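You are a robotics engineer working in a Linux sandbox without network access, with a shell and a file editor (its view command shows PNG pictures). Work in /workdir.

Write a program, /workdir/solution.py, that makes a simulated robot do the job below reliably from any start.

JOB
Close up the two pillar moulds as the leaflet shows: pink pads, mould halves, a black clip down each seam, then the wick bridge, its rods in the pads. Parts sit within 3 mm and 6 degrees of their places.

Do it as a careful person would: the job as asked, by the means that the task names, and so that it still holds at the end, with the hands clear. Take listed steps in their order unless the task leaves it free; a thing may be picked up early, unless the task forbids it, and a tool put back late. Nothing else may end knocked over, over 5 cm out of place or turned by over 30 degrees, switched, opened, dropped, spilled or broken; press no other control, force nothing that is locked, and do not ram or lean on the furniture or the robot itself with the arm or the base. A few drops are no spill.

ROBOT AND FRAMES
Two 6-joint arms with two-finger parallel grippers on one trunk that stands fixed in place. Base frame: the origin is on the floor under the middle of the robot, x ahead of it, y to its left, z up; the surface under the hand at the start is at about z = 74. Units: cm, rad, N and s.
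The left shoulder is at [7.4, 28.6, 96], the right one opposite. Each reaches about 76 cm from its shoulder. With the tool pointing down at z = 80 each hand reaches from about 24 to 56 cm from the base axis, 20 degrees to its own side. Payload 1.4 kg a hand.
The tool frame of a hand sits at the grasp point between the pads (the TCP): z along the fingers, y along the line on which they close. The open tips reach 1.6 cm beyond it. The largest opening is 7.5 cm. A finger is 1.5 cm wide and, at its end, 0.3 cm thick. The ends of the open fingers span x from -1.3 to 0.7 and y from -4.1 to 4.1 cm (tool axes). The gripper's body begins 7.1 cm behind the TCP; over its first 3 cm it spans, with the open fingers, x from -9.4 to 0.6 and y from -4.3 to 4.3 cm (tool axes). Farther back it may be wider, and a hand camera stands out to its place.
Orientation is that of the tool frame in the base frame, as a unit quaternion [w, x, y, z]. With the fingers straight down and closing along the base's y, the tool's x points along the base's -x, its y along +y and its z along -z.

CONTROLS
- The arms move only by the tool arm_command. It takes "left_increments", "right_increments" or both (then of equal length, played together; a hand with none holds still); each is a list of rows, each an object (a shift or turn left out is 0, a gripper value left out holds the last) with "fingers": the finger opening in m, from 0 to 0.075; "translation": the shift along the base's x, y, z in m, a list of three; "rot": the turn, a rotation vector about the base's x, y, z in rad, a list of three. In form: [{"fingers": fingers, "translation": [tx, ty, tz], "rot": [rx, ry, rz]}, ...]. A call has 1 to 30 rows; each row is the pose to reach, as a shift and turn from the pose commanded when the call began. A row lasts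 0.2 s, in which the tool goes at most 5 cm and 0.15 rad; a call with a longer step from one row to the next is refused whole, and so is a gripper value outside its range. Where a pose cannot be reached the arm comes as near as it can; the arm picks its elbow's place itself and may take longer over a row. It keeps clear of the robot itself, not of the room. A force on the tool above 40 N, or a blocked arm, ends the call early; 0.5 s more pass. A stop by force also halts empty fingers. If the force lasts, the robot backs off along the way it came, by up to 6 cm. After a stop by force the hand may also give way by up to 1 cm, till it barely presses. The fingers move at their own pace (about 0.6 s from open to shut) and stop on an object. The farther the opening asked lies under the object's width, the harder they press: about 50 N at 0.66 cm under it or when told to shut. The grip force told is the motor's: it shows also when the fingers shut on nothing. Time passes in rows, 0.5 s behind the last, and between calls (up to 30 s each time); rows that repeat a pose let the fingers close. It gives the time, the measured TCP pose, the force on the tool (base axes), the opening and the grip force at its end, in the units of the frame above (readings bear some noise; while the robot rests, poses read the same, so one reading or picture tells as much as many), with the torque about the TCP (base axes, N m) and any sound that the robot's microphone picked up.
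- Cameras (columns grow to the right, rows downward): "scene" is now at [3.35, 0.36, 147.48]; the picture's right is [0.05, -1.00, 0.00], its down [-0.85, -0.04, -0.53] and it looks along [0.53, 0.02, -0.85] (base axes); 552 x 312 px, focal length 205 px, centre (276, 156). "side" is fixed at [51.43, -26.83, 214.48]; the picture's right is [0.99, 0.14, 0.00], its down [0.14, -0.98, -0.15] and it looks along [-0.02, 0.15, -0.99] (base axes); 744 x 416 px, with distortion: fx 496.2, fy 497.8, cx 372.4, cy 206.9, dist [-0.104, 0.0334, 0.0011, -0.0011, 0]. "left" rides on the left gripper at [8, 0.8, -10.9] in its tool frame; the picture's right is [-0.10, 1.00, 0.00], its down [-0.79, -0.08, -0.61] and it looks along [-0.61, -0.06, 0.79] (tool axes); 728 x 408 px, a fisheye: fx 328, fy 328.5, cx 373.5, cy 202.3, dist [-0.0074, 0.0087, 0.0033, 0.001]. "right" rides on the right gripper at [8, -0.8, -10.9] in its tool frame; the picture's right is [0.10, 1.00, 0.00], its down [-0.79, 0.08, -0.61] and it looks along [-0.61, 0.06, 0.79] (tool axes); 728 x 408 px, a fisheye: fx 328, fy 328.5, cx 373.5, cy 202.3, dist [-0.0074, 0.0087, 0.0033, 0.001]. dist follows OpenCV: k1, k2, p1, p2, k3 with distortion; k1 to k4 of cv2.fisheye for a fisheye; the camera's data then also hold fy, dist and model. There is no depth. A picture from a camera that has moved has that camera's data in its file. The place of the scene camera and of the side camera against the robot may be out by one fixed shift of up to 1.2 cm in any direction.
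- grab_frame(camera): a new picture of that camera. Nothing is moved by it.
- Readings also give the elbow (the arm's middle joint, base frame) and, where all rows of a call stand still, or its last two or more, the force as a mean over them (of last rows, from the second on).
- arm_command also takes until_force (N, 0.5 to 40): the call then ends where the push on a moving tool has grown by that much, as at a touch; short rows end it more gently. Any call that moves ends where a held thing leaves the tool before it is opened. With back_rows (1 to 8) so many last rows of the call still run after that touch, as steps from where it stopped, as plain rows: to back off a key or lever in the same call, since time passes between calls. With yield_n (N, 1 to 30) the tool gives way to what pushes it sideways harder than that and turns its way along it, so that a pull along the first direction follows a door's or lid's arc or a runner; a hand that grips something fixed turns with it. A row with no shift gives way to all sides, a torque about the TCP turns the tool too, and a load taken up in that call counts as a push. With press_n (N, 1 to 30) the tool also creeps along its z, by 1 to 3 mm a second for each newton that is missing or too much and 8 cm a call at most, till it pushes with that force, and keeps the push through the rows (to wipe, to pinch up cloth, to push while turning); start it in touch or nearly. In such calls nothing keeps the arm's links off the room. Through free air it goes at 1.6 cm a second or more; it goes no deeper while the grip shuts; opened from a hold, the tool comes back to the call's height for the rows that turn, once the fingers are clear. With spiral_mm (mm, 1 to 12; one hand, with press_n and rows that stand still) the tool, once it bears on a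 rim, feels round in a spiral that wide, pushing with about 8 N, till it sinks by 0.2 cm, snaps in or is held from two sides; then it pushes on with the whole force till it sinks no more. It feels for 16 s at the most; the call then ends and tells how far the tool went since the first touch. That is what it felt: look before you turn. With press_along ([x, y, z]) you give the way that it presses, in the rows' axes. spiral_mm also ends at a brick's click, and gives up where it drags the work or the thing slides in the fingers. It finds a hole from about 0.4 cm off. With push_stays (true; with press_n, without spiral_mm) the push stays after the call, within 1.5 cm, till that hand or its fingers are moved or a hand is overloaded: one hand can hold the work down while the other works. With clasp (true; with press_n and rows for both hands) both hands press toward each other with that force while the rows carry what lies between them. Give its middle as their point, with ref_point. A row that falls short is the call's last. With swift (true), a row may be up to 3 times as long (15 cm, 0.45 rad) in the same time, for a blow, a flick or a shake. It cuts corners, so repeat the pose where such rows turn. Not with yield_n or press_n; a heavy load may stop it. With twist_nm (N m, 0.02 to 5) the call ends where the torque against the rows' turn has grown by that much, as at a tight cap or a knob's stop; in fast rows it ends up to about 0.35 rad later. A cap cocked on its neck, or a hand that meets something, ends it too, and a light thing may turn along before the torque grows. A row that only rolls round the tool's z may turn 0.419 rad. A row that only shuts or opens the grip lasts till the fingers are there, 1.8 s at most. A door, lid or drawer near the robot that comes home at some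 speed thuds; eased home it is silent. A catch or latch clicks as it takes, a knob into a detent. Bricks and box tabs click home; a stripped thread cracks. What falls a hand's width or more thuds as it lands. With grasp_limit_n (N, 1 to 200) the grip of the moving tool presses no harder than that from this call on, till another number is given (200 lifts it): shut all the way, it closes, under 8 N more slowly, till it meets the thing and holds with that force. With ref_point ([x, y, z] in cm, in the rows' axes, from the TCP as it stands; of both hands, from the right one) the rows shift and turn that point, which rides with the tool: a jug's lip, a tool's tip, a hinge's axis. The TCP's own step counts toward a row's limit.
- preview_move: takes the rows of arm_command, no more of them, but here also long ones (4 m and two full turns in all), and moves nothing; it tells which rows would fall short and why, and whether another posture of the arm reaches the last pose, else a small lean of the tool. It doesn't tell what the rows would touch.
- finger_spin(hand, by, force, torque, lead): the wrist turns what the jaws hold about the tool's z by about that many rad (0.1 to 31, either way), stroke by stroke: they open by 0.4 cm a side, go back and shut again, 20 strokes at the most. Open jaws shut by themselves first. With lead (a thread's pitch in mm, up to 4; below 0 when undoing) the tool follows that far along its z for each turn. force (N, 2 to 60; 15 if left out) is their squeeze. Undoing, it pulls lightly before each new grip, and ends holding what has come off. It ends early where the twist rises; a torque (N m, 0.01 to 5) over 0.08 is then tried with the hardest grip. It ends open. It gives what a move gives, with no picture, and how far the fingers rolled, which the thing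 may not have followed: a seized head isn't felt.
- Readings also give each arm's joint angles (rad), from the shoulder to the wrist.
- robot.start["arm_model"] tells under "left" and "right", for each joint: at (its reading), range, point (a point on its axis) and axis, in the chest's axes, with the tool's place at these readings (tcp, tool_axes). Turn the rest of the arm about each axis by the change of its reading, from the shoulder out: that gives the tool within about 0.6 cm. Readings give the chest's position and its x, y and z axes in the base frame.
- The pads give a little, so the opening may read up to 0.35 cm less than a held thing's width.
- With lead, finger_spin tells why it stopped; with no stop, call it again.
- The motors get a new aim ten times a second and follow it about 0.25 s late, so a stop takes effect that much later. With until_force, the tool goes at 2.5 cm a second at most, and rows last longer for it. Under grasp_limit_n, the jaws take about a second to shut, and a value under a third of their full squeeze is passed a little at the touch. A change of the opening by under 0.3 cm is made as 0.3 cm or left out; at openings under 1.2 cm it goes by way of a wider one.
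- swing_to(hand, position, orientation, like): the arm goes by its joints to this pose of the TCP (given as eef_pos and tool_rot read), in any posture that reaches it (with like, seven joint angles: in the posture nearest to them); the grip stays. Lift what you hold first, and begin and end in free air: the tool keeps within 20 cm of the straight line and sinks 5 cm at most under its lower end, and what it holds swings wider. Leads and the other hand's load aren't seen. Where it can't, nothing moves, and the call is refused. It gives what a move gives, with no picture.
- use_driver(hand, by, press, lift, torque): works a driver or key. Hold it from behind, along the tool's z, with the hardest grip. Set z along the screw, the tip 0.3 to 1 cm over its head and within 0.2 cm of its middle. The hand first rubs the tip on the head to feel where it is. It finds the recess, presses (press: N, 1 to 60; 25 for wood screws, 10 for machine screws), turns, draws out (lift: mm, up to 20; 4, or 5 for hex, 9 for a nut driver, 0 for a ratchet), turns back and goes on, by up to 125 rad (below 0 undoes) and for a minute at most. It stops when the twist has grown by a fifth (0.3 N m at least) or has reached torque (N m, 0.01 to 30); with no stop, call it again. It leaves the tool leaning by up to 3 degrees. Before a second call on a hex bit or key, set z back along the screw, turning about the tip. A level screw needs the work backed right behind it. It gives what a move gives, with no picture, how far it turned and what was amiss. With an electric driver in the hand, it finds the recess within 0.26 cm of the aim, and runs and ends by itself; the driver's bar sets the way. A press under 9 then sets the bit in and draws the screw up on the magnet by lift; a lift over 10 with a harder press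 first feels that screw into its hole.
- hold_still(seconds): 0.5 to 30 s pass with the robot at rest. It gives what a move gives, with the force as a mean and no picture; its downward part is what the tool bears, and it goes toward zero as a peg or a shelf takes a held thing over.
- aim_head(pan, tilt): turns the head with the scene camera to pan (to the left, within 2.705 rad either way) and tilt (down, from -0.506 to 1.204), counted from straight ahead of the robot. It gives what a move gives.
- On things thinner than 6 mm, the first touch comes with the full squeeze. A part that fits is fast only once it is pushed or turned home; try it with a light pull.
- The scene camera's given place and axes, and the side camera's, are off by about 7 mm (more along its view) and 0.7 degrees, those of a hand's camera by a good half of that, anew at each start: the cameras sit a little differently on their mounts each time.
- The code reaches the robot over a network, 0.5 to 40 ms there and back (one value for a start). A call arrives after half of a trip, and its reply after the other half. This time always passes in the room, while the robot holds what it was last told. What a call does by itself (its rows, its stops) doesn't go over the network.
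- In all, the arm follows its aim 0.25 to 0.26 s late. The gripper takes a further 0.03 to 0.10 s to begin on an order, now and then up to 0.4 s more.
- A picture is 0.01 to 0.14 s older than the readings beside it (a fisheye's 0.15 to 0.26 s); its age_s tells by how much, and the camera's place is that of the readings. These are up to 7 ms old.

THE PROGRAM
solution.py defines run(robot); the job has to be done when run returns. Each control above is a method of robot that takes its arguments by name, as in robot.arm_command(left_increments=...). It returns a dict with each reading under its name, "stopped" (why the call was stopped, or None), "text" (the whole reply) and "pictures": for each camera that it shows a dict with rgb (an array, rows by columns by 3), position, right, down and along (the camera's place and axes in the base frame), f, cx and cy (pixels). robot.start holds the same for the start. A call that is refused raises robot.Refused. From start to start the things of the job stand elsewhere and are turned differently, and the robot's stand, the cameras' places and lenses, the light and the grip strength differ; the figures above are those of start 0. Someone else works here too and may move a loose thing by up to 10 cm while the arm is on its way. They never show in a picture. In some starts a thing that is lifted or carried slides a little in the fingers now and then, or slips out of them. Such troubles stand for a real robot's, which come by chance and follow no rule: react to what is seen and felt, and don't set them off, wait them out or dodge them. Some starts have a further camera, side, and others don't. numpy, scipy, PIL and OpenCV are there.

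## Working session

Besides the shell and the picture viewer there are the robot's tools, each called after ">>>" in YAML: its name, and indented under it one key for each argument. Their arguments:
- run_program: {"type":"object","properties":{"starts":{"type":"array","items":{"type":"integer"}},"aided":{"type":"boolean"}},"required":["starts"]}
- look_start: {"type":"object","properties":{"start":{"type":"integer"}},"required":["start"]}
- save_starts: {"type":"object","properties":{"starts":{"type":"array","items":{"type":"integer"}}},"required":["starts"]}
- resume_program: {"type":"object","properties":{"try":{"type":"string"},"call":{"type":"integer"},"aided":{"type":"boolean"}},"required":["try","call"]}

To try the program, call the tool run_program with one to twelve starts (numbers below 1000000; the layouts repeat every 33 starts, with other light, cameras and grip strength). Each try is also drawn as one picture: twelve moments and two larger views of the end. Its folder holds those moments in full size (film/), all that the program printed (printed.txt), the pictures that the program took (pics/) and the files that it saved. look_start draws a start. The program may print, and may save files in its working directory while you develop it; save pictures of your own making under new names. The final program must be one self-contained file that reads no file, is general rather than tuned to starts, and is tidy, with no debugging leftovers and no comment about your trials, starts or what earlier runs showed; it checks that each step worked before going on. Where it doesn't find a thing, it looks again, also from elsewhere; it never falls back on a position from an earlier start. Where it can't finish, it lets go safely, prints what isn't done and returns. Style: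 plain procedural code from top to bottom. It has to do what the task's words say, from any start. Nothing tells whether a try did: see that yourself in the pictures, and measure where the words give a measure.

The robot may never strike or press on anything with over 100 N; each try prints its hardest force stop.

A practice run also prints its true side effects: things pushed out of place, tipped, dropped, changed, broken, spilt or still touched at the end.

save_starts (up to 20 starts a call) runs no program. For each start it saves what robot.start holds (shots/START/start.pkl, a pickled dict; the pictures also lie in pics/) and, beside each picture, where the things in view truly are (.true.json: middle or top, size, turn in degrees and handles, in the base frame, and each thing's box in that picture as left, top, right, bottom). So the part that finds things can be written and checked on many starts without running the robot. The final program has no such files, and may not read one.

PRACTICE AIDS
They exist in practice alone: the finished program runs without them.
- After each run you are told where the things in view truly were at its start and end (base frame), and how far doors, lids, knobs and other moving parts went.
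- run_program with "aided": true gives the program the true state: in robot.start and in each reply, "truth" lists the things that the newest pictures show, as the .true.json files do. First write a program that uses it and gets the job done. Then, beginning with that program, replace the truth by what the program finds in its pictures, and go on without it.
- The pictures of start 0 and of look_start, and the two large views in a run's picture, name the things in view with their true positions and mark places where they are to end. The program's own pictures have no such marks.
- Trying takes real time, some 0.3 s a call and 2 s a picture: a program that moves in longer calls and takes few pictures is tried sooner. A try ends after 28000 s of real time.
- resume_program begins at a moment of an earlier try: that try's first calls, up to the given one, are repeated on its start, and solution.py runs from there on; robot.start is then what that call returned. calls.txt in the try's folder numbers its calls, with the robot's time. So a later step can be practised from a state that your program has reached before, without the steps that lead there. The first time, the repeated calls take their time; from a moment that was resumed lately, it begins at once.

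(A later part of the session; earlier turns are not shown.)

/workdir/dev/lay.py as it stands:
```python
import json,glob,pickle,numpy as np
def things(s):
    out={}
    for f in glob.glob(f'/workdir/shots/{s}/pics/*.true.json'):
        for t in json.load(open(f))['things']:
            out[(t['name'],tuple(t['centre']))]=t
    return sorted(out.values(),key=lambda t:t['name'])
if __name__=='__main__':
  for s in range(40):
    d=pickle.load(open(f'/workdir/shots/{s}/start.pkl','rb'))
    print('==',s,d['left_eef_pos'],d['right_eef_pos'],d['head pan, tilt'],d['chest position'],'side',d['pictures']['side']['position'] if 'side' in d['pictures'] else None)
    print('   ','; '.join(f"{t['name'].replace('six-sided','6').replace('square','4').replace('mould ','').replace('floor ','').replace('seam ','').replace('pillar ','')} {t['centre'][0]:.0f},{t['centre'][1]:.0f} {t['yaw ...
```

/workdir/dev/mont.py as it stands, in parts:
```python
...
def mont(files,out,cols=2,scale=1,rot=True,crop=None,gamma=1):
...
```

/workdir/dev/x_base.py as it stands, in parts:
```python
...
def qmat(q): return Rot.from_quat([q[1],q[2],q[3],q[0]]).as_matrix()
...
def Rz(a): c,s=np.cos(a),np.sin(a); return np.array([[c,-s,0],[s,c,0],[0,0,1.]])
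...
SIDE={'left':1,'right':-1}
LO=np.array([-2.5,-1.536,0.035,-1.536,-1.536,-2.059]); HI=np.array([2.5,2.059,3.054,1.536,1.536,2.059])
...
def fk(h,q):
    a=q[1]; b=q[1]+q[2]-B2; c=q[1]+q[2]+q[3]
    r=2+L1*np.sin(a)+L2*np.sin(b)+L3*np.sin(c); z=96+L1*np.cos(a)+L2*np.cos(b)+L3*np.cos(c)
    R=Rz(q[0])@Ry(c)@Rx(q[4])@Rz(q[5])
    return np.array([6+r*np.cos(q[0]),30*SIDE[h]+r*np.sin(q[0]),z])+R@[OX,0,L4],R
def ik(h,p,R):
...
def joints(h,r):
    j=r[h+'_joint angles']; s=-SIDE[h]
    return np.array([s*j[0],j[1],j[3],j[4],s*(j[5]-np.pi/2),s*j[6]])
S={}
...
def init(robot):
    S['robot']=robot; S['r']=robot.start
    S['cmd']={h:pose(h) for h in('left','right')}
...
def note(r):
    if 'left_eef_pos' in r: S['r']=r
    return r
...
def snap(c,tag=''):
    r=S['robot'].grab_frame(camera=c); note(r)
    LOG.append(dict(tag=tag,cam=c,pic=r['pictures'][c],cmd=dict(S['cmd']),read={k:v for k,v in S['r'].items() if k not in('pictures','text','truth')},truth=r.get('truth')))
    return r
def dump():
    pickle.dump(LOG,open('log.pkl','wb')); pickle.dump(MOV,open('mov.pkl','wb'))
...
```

View /workdir/v/a.png

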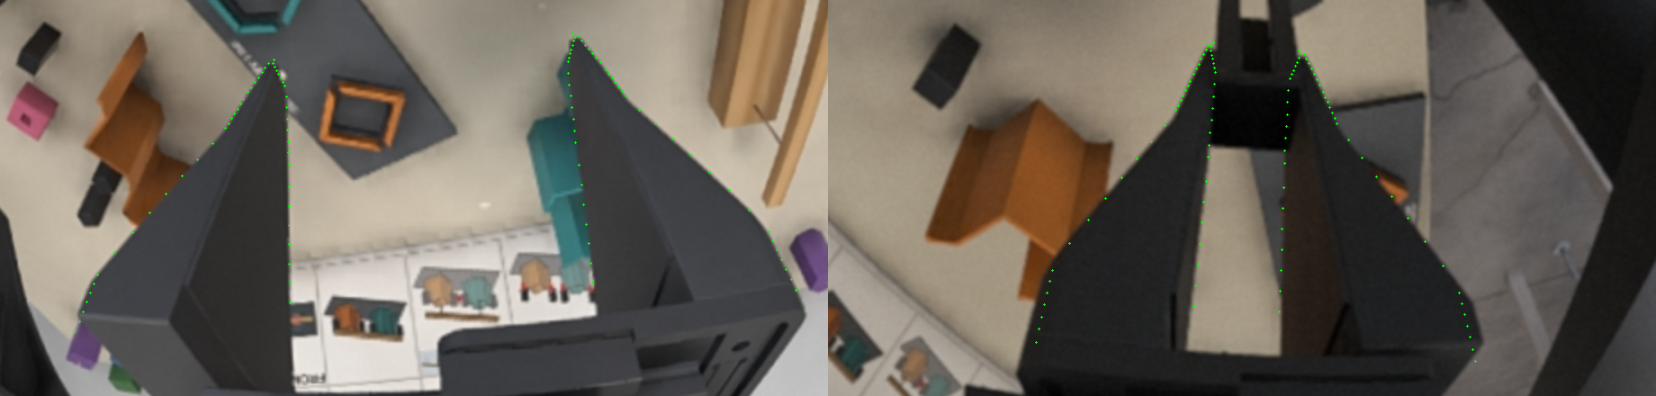

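```bash
cd /workdir
cat > dev/t.py <<'E'
exec(open('/workdir/dev/ba.py').read())
P,E,objs=pickle.load(open('dev/ba.pkl','rb')); V,X=pickle.load(open('dev/fing.pkl','rb'))
last=np.zeros(6)
for e in E:
    if e['i'] in(18,24,25,26,27,28,30): continue
    h=e['l']['cam']; r=e['l']['read']; q=joints(h,r); p=np.array(r[h+'_eef_pos']); R=qmat(r[h+'_tool_rot'])
    dR=Rot.from_rotvec(e['x'][3:]).as_matrix(); pt=e['c0']+e['x'][:3]+dR@(p-e['c0']-R@X[int(h=='right'),:3])
    LO-=1;HI+=1
    print(h[0],''.join('+' if d>0.02 else '-' if d<-0.02 else '0' for d in q-last),np.round(q,1),'tcp arm',np.round(Rz(-q[0])@(pt-p),2),'dq',np.round(np.degrees(ik(h,pt,dR@R)-ik(h,p,R)),1)); last=q
E
python3 dev/t.py
```

```text
l -+++0- [-0.8  1.   0.9  1.3  0.  -0.8] tcp arm [ 0.4  -1.42 -0.22] dq [-1.3 -2.2  4.5 -4.9  1.1 -0.2]
l -+-+0+ [-1.   1.   0.8  1.3 -0.   0.6] tcp arm [ 0.23 -1.61 -0.08] dq [-0.7 -0.2  0.3 -0.9  3.2 -1.8]
l +-+-0+ [-0.9  0.9  1.3  1.  -0.   0.7] tcp arm [ 0.16 -1.67 -0.05] dq [-0.8  0.  -0.3 -0.2  3.2 -2.2]
l --+-0+ [-1.   0.6  1.8  0.7 -0.   1.6] tcp arm [-0.18 -1.49  0.64] dq [-1.3  0.6 -3.2  4.6  2.2 -2.9]
l ++-+0- [-0.8  1.   1.1  1.  -0.   0. ] tcp arm [ 0.19 -1.56 -0.31] dq [-0.8 -1.4  3.2 -3.6  2.7 -1.4]
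l +-+-++ [-0.7  0.6  2.   0.2  0.5  0.8] tcp arm [ 0.46 -0.74  0.55] dq [-0.4 -0.3 -0.3 -1.2  0.8 -4.2]
l +0+-+- [-0.6  0.6  2.2 -0.2  0.7  0.8] tcp arm [ 0.64 -0.39  0.73] dq [-0.6 -0.8  0.7 -3.5 -1.  -5.2]
l -+-0-- [-0.9  0.8  1.8 -0.2  0.6  0.5] tcp arm [ 0.51 -0.52  0.74] dq [-0.5 -0.6  0.9 -3.4 -0.8 -4.3]
l -+-+-+ [-0.9  0.8  1.5  0.3  0.4  0.6] tcp arm [ 0.55 -0.8   0.55] dq [-0.3 -0.3  0.  -1.9  1.  -3.7]
l -+-+-+ [-1.1  1.   1.   1.1  0.   1.5] tcp arm [ 0.18 -1.59  0.41] dq [-0.9  2.2 -5.6  4.5  2.7 -2.6]
l +-++0+ [-0.6  0.9  1.1  1.2  0.   1.5] tcp arm [-0.69 -0.92  0.52] dq [-0.6  1.5 -4.   5.2  1.5 -2.3]
l +0000+ [-0.5  0.9  1.1  1.2 -0.   1.6] tcp arm [-0.84 -0.97  0.37] dq [-0.7  1.3 -3.3  4.8  1.4 -2.6]
l ++-+0- [-0.2  1.1  0.7  1.4 -0.  -1.2] tcp arm [-0.06 -0.85 -0.31] dq [-0.5 -4.1  8.6 -7.   1.6  1.5]
l --+-++ [-0.3  0.8  1.3  0.7  0.1  0.2] tcp arm [-0.39 -0.71 -0.08] dq [ 0.3 -0.8  1.6 -0.8  2.9 -1.8]
l +-+-+0 [-0.3  0.4  2.   0.1  0.2  0.2] tcp arm [-0.2  -0.49  0.41] dq [ 0.4 -0.9  0.7 -0.4  2.  -2.8]
l -+-+-- [-0.8  0.8  1.4  0.2 -0.  -0. ] tcp arm [ 0.02 -1.    0.53] dq [-0.4 -1.3  2.1 -2.4  1.5 -2.6]
l +--++- [ 0.2  0.7  1.1  1.3 -0.  -1. ] tcp arm [-0.35 -0.66 -0.55] dq [ 0.3 -2.1  5.3 -4.7  3.3  2.2]
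l --+--- [-0.1  0.5  1.6  1.  -0.4 -1.3] tcp arm [ 0.42 -0.55 -0.04] dq [-0.2 -0.8  1.4 -3.   1.6  3. ]
l ++-+++ [0.1 0.6 1.3 1.3 0.3 2. ] tcp arm [-0.43  0.19  0.26] dq [-0.5  0.7 -1.7  2.1 -1.6 -3.5]
r +0+--- [ 0.1  0.6  1.4  0.8 -0.4 -1. ] tcp arm [-0.48 -0.64 -0.74] dq [-0.8  2.2 -2.4  4.1 -0.5 -4.4]
r -+-+++ [-0.   0.8  1.2  1.1 -0.   1.6] tcp arm [0.79 0.02 0.03] dq [-1.1 -0.6  1.7 -3.3 -3.3  0.8]
r +-+-0- [ 0.1  0.3  2.   0.8  0.  -1.2] tcp arm [-0.42 -0.94 -0.92] dq [-0.6  2.6 -0.7  1.2  1.7 -3.1]
r +--+0+ [ 0.2  0.2  1.6  1.4 -0.   0.2] tcp arm [0.4  0.28 0.4 ] dq [-1.3  1.9 -2.8  1.9 -3.9 -2.8]
r ++-0++ [0.5 1.  0.5 1.4 0.1 0.4] tcp arm [-0.09 -0.56 -0.48] dq [-2.3 -5.3 11.6 -7.6 -5.4 -0.9]
r --+--- [-0.2  0.9  1.1  1.2  0.  -0.7] tcp arm [-0.38 -0.23 -0.6 ] dq [ 0.3  3.2 -3.8  4.1  1.  -2.3]
r 0++-00 [-0.2  1.   1.2  0.9  0.  -0.7] tcp arm [-0.43 -0.19 -0.49] dq [ 0.2  3.1 -4.1  4.6  0.8 -2.6]
```

```bash
cd /workdir; cat > dev/x1.py <<'E'
def both(qs):
    q0={h:ik(h,*S['cmd'][h]) for h in qs}; n=1
    for h in qs:
        if q0[h] is None: q0[h]=joints(h,S['r'])
    while True:
        P={h:[fk(h,q0[h]+(qs[h]-q0[h])*i/n) for i in range(n+1)] for h in qs}
        if all(np.linalg.norm(a[0]-b[0])<4.5 and Rot.from_matrix(a[1]@b[1].T).magnitude()<0.14 for h in qs for a,b in zip(P[h],P[h][1:])): break
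        n+=1
    kw={h+'_increments':[{'translation':list(map(float,(p-S['cmd'][h][0])/100)),'rot':list(map(float,Rot.from_matrix(R@S['cmd'][h][1].T).as_rotvec()))} for p,R in P[h][1:]] for h in qs}
    r=note(S['robot'].arm_command(**kw))
    for h in qs: S['cmd'][h]=P[h][-1]
def run(robot):
    init(robot)
    both({h:np.array([SIDE[h]*0.6,-0.25,1.9,1.2,0,0]) for h in SIDE})
    note(robot.aim_head(pan=0,tilt=1.0)); snap('scene')
    dump()
E
cat dev/x_base.py dev/x1.py > solution.py
```

```text
(no output)
```

>>> run_program:
  starts: [1,3,7,11]

```text
start 1: the program ran to its end; ended at 4 s after 3 calls; force stops 0; side effects: none; picture: runs/007_start1/film.png
truly, at the start (base frame, cm): pillar mould base middle [54.4, -20.5, 75.2], turned -135.0 degrees; six-sided floor pad middle [72.2, -5.3, 75.2], turned 3.0 degrees; six-sided mould half middle [56.7, 0.7, 78.5], turned 95.0 degrees; six-sided mould half middle [76.5, -14.1, 78.5], turned -110.0 degrees; square floor pad middle [34.0, -35.5, 75.2], turned 150.0 degrees; square mould half middle [62.5, -34.4, 78.5], turned -113.0 degrees; square mould half middle [45.2, -12.2, 78.5], turned 5.0 degrees; seam clip middle [29.0, -55.5, 76.2], turned -39.0 degrees; seam clip middle [36.7, -29.5, 76.2], turned 37.0 degrees; seam clip middle [51.8, -55.9, 76.2], turned 33.0 degrees; seam clip middle [43.1, -35.0, 76.2], turned 17.0 degrees; wick bridge middle [75.2, 11.9, 79.7], turned -37.0 degrees
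truly, at the end (base frame, cm): pillar mould base middle [54.4, -20.5, 75.2], turned -135.0 degrees; six-sided floor pad middle [72.2, -5.3, 75.2], turned 3.0 degrees; six-sided mould half middle [56.7, 0.7, 78.5], turned 95.0 degrees; six-sided mould half middle [76.5, -14.1, 78.5], turned -110.0 degrees; square floor pad middle [34.0, -35.5, 75.2], turned 150.0 degrees; square mould half middle [62.5, -34.4, 78.5], turned -113.0 degrees; square mould half middle [45.2, -12.2, 78.5], turned 5.0 degrees; seam clip middle [29.0, -55.5, 76.2], turned -39.0 degrees; seam clip middle [36.7, -29.5, 76.2], turned 37.0 degrees; seam clip middle [51.8, -55.9, 76.2], turned 33.0 degrees; seam clip middle [43.1, -35.0, 76.2], turned 17.0 degrees; wick bridge middle [75.2, 11.9, 79.7], turned -37.0 degrees

start 3: the program ran to its end; ended at 3 s after 3 calls; force stops 0; side effects: none; picture: runs/007_start3/film.png
truly, at the start (base frame, cm): pillar mould base middle [46.4, -20.1, 75.2], turned 88.0 degrees; six-sided floor pad middle [38.9, 11.4, 75.2], turned -44.0 degrees; six-sided mould half middle [46.8, 11.4, 78.5], turned -92.0 degrees; six-sided mould half middle [50.6, 31.8, 78.5], turned -163.0 degrees; square floor pad middle [28.7, -24.1, 75.2], turned -49.0 degrees; square mould half middle [63.7, -53.9, 78.5], turned 105.0 degrees; square mould half middle [61.8, -41.0, 78.5], turned -154.0 degrees; seam clip middle [36.7, -12.9, 76.2], turned 108.0 degrees; seam clip middle [47.8, -39.5, 76.2], turned 143.0 degrees; seam clip middle [37.3, -42.0, 76.2], turned 75.0 degrees; seam clip middle [38.8, -49.7, 76.2], turned -104.0 degrees; wick bridge middle [46.3, 24.5, 79.7], turned 0.0 degrees; rod block middle [46.3, 24.4, 76.0],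 turned 0.0 degrees
truly, at the end (base frame, cm): pillar mould base middle [46.4, -20.1, 75.2], turned 88.0 degrees; six-sided floor pad middle [38.9, 11.4, 75.2], turned -44.0 degrees; six-sided mould half middle [46.8, 11.4, 78.5], turned -92.0 degrees; six-sided mould half middle [50.6, 31.8, 78.5], turned -163.0 degrees; square floor pad middle [28.7, -24.1, 75.2], turned -49.0 degrees; square mould half middle [63.7, -53.9, 78.5], turned 105.0 degrees; square mould half middle [61.8, -41.0, 78.5], turned -154.0 degrees; seam clip middle [36.7, -12.9, 76.2], turned 108.0 degrees; seam clip middle [47.8, -39.5, 76.2], turned 143.0 degrees; seam clip middle [37.3, -42.0, 76.2], turned 75.0 degrees; seam clip middle [38.8, -49.7, 76.2], turned -104.0 degrees; wick bridge middle [46.3, 24.5, 79.7], turned 0.0 degrees; rod block middle [46.3, 24.4, 76.0], turned 0.0 degrees

start 7: the program ran to its end; ended at 4 s after 3 calls; force stops 0; side effects: none; picture: runs/007_start7/film.png
truly, at the start (base frame, cm): pillar mould base middle [49.6, -10.0, 75.2], turned -178.0 degrees; six-sided floor pad middle [59.4, 20.8, 75.2], turned -143.0 degrees; six-sided mould half middle [59.3, 5.5, 78.5], turned -76.0 degrees; six-sided mould half middle [47.8, 3.2, 78.5], turned -67.0 degrees; square floor pad middle [72.8, -14.2, 75.2], turned 46.0 degrees; square mould half middle [40.3, -51.5, 78.5], turned 149.0 degrees; square mould half middle [57.0, -23.7, 78.5], turned 63.0 degrees; seam clip middle [58.5, -42.4, 76.2], turned -176.0 degrees; seam clip middle [46.8, -21.5, 76.2], turned -128.0 degrees; seam clip middle [52.8, -39.6, 76.2], turned -120.0 degrees; seam clip middle [56.5, -34.4, 76.2], turned -99.0 degrees; wick bridge middle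 [62.1, 36.3, 79.7], turned -5.0 degrees
truly, at the end (base frame, cm): pillar mould base middle [49.6, -10.0, 75.2], turned -178.0 degrees; six-sided floor pad middle [59.4, 20.8, 75.2], turned -143.0 degrees; six-sided mould half middle [59.3, 5.5, 78.5], turned -76.0 degrees; six-sided mould half middle [47.8, 3.2, 78.5], turned -67.0 degrees; square floor pad middle [72.8, -14.2, 75.2], turned 46.0 degrees; square mould half middle [40.3, -51.5, 78.5], turned 149.0 degrees; square mould half middle [57.0, -23.7, 78.5], turned 63.0 degrees; seam clip middle [58.5, -42.4, 76.2], turned -176.0 degrees; seam clip middle [46.8, -21.5, 76.2], turned -128.0 degrees; seam clip middle [52.8, -39.6, 76.2], turned -120.0 degrees; seam clip middle [56.5, -34.4, 76.2], turned -99.0 degrees; wick bridge middle [62.1, 36.3, 79.7], turned -5.0 degrees; rod block middle [62.1, 36.2, 76.0], turned -5.0 degrees

start 11: the program ran to its end; ended at 4 s after 3 calls; force stops 0; side effects: none; picture: runs/007_start11/film.png
truly, at the start (base frame, cm): pillar mould base middle [37.3, -3.3, 75.2], turned -82.0 degrees; six-sided floor pad middle [24.2, 19.4, 75.2], turned 22.0 degrees; six-sided mould half middle [21.2, 0.4, 78.5], turned 35.0 degrees; six-sided mould half middle [37.1, 19.5, 78.5], turned -167.0 degrees; square floor pad middle [44.0, -23.6, 75.2], turned 139.0 degrees; square mould half middle [23.9, -22.7, 78.5], turned 70.0 degrees; square mould half middle [46.8, -43.6, 78.5], turned -163.0 degrees; seam clip middle [18.0, -29.0, 76.2], turned -83.0 degrees; seam clip middle [26.8, -34.3, 76.2], turned 156.0 degrees; seam clip middle [32.5, -24.2, 76.2], turned -35.0 degrees; seam clip middle [52.9, -29.1, 76.2], turned -69.0 degrees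; wick bridge middle [43.5, 38.0, 79.7], turned -32.0 degrees; leaflet middle [64.9, 2.1, 87.3], turned -84.0 degrees; yellow square pillar middle [69.0, -34.0, 77.6], turned -39.0 degrees; rod block middle [43.4, 37.9, 76.0], turned -32.0 degrees
truly, at the end (base frame, cm): pillar mould base middle [37.3, -3.3, 75.2], turned -82.0 degrees; six-sided floor pad middle [24.2, 19.4, 75.2], turned 22.0 degrees; six-sided mould half middle [21.2, 0.4, 78.5], turned 35.0 degrees; six-sided mould half middle [37.1, 19.5, 78.5], turned -167.0 degrees; square floor pad middle [44.0, -23.6, 75.2], turned 139.0 degrees; square mould half middle [23.9, -22.7, 78.5], turned 70.0 degrees; square mould half middle [46.8, -43.6, 78.5], turned -163.0 degrees; seam clip middle [18.0, -29.0, 76.2], turned -83.0 degrees; seam clip middle [26.8, -34.3, 76.2], turned 156.0 degrees; seam clip middle [32.5, -24.2, 76.2], turned -35.0 degrees; seam clip middle [52.9, -29.1, 76.2], turned -69.0 degrees; wick bridge middle [43.5, 38.0, 79.7], turned -32.0 degrees; rod block middle [43.4, 37.9, 76.0], turned -32.0 degrees
```

```bash
cd /workdir; ls -l --time-style=full-iso runs/*/log.pkl runs/*/film.png | tail -8 | cut -c30-; python3 dev/mont.py $(ls runs/00[789]*/pics/*scene.png runs/01*/pics/*scene.png | grep -v 000_) -n -s 1.4
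```

```text
2421 1970-01-01 00:00:00.000000000 +0000 runs/007_start1/film.png
8596 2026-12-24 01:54:44.429895064 +0000 runs/007_start1/log.pkl
5388 1970-01-01 00:00:00.000000000 +0000 runs/007_start11/film.png
8596 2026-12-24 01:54:44.279985285 +0000 runs/007_start11/log.pkl
7587 1970-01-01 00:00:00.000000000 +0000 runs/007_start3/film.png
8596 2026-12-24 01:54:42.314429894 +0000 runs/007_start3/log.pkl
1925 1970-01-01 00:00:00.000000000 +0000 runs/007_start7/film.png
8596 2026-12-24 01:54:39.682655041 +0000 runs/007_start7/log.pklls: cannot access 'runs/01*/pics/*scene.png': No such file or directory
```

View /workdir/v/a.png

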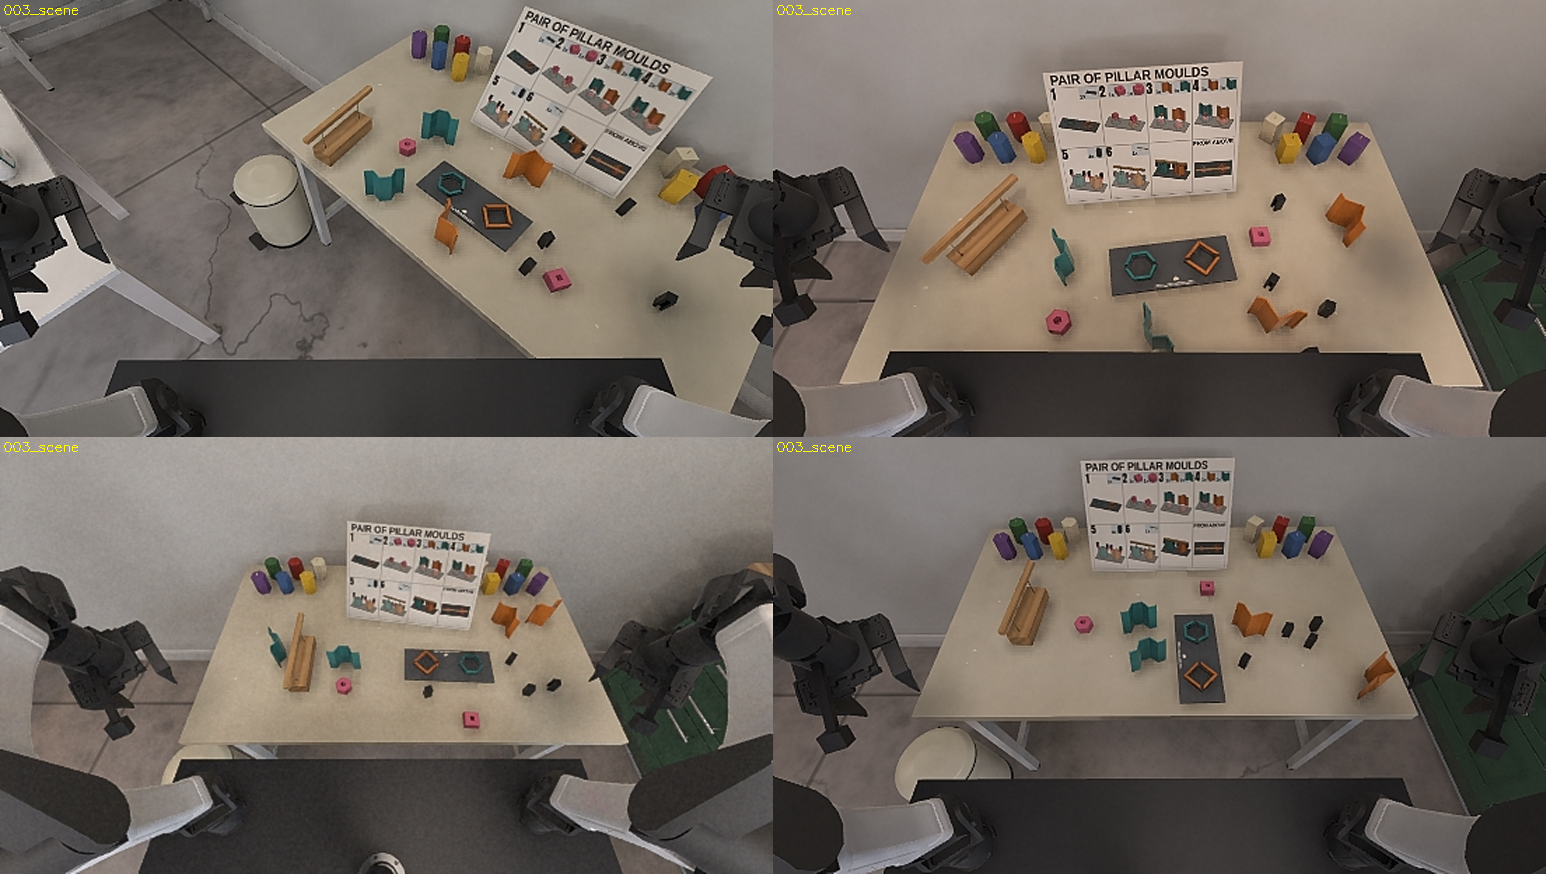

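```bash
cd /workdir
df -h /workdir | tail -1; cat > dev/t.py <<'E'
exec(open('/workdir/dev/ba.py').read())
L=pickle.load(open('runs/006_start0/log.pkl','rb'))
ims=[]
# corners of the underside in the montage (x3.2, turned by 180)
for i,c in((0,[(97,209),(128,342),(257,333),(229,191)]),(1,[(607-576,156),(631-576,311),(800-576,291),(771-576,131)]),(2,[(1206-1152,172),(1365-1152,146),(1394-1152,315),(1235-1152,337)])):
    c=np.array(c,float); uv=np.c_[459.5-c[:,0]/3.2,139.5-c[:,1]/3.2]
    Hm=cv2.getPerspectiveTransform(uv.astype(np.float32),np.float32([[450,50],[450,430],[50,430],[50,50]]))
    im=cv2.warpPerspective((255*(L[i]['pic']['rgb']/255.)**.45).astype(np.uint8),Hm,(500,480),flags=cv2.INTER_CUBIC)
    for k in range(21): cv2.line(im,(50+20*k,235),(50+20*k,245 if k%5 else 260),(0,255,0)); cv2.line(im,(145,40+20*k),(155 if k%5 else 170,40+20*k),(0,255,0))
    ims.append(im)
mont(ims,'v/a.png',cols=3,rot=False,scale=.8)
# stand: front edge from head pictures + side pictures
for s in (3,7):
    pic=pickle.load(open(f'runs/007_start{s}/log.pkl','rb'))[0]['pic']; g=pic['rgb'][:,260:290].mean((1,2)); r=200+np.argmin(np.diff(g[200:280]))+.5
    d=pic['along']+pic['down']*(r-156)/pic['f']; print('head',pic['position'],[ (z,round((pic['position']+d*(z-pic['position'][2])/d[2])[0],1)) for z in(74,78,82,85,88)])
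pic=pickle.load(open('shots/0/start.pkl','rb'))['pictures']['side']
for u in[(286,21),(234,332)]:
    x=cv2.undistortPoints(np.float32([[u]]),np.array([[496.2,0,372.4],[0,497.8,206.9],[0,0,1]]),pic['dist'])[0,0]; d=pic['along']+pic['right']*x[0]+pic['down']*x[1]
    print([(pic['position']+d*(z-pic['position'][2])/d[2]).round(1) for z in(78,85)])
E
python3 dev/t.py
```

```text
/dev/vda        252G  2.0G   80G   3% /
head [  3.47  -0.02 147.59] [(74, np.float64(23.9)), (78, np.float64(22.8)), (82, np.float64(21.7)), (85, np.float64(20.9)), (88, np.float64(20.0))]
head [  3.45   0.01 147.57] [(74, np.float64(19.6)), (78, np.float64(18.7)), (82, np.float64(17.8)), (85, np.float64(17.1)), (88, np.float64(16.5))]
[array([14.5, 46.5, 78. ]), array([16.4, 42.7, 85. ])]
[array([ 16.1, -45. ,  78. ]), array([ 17.9, -44.1,  85. ])]
```

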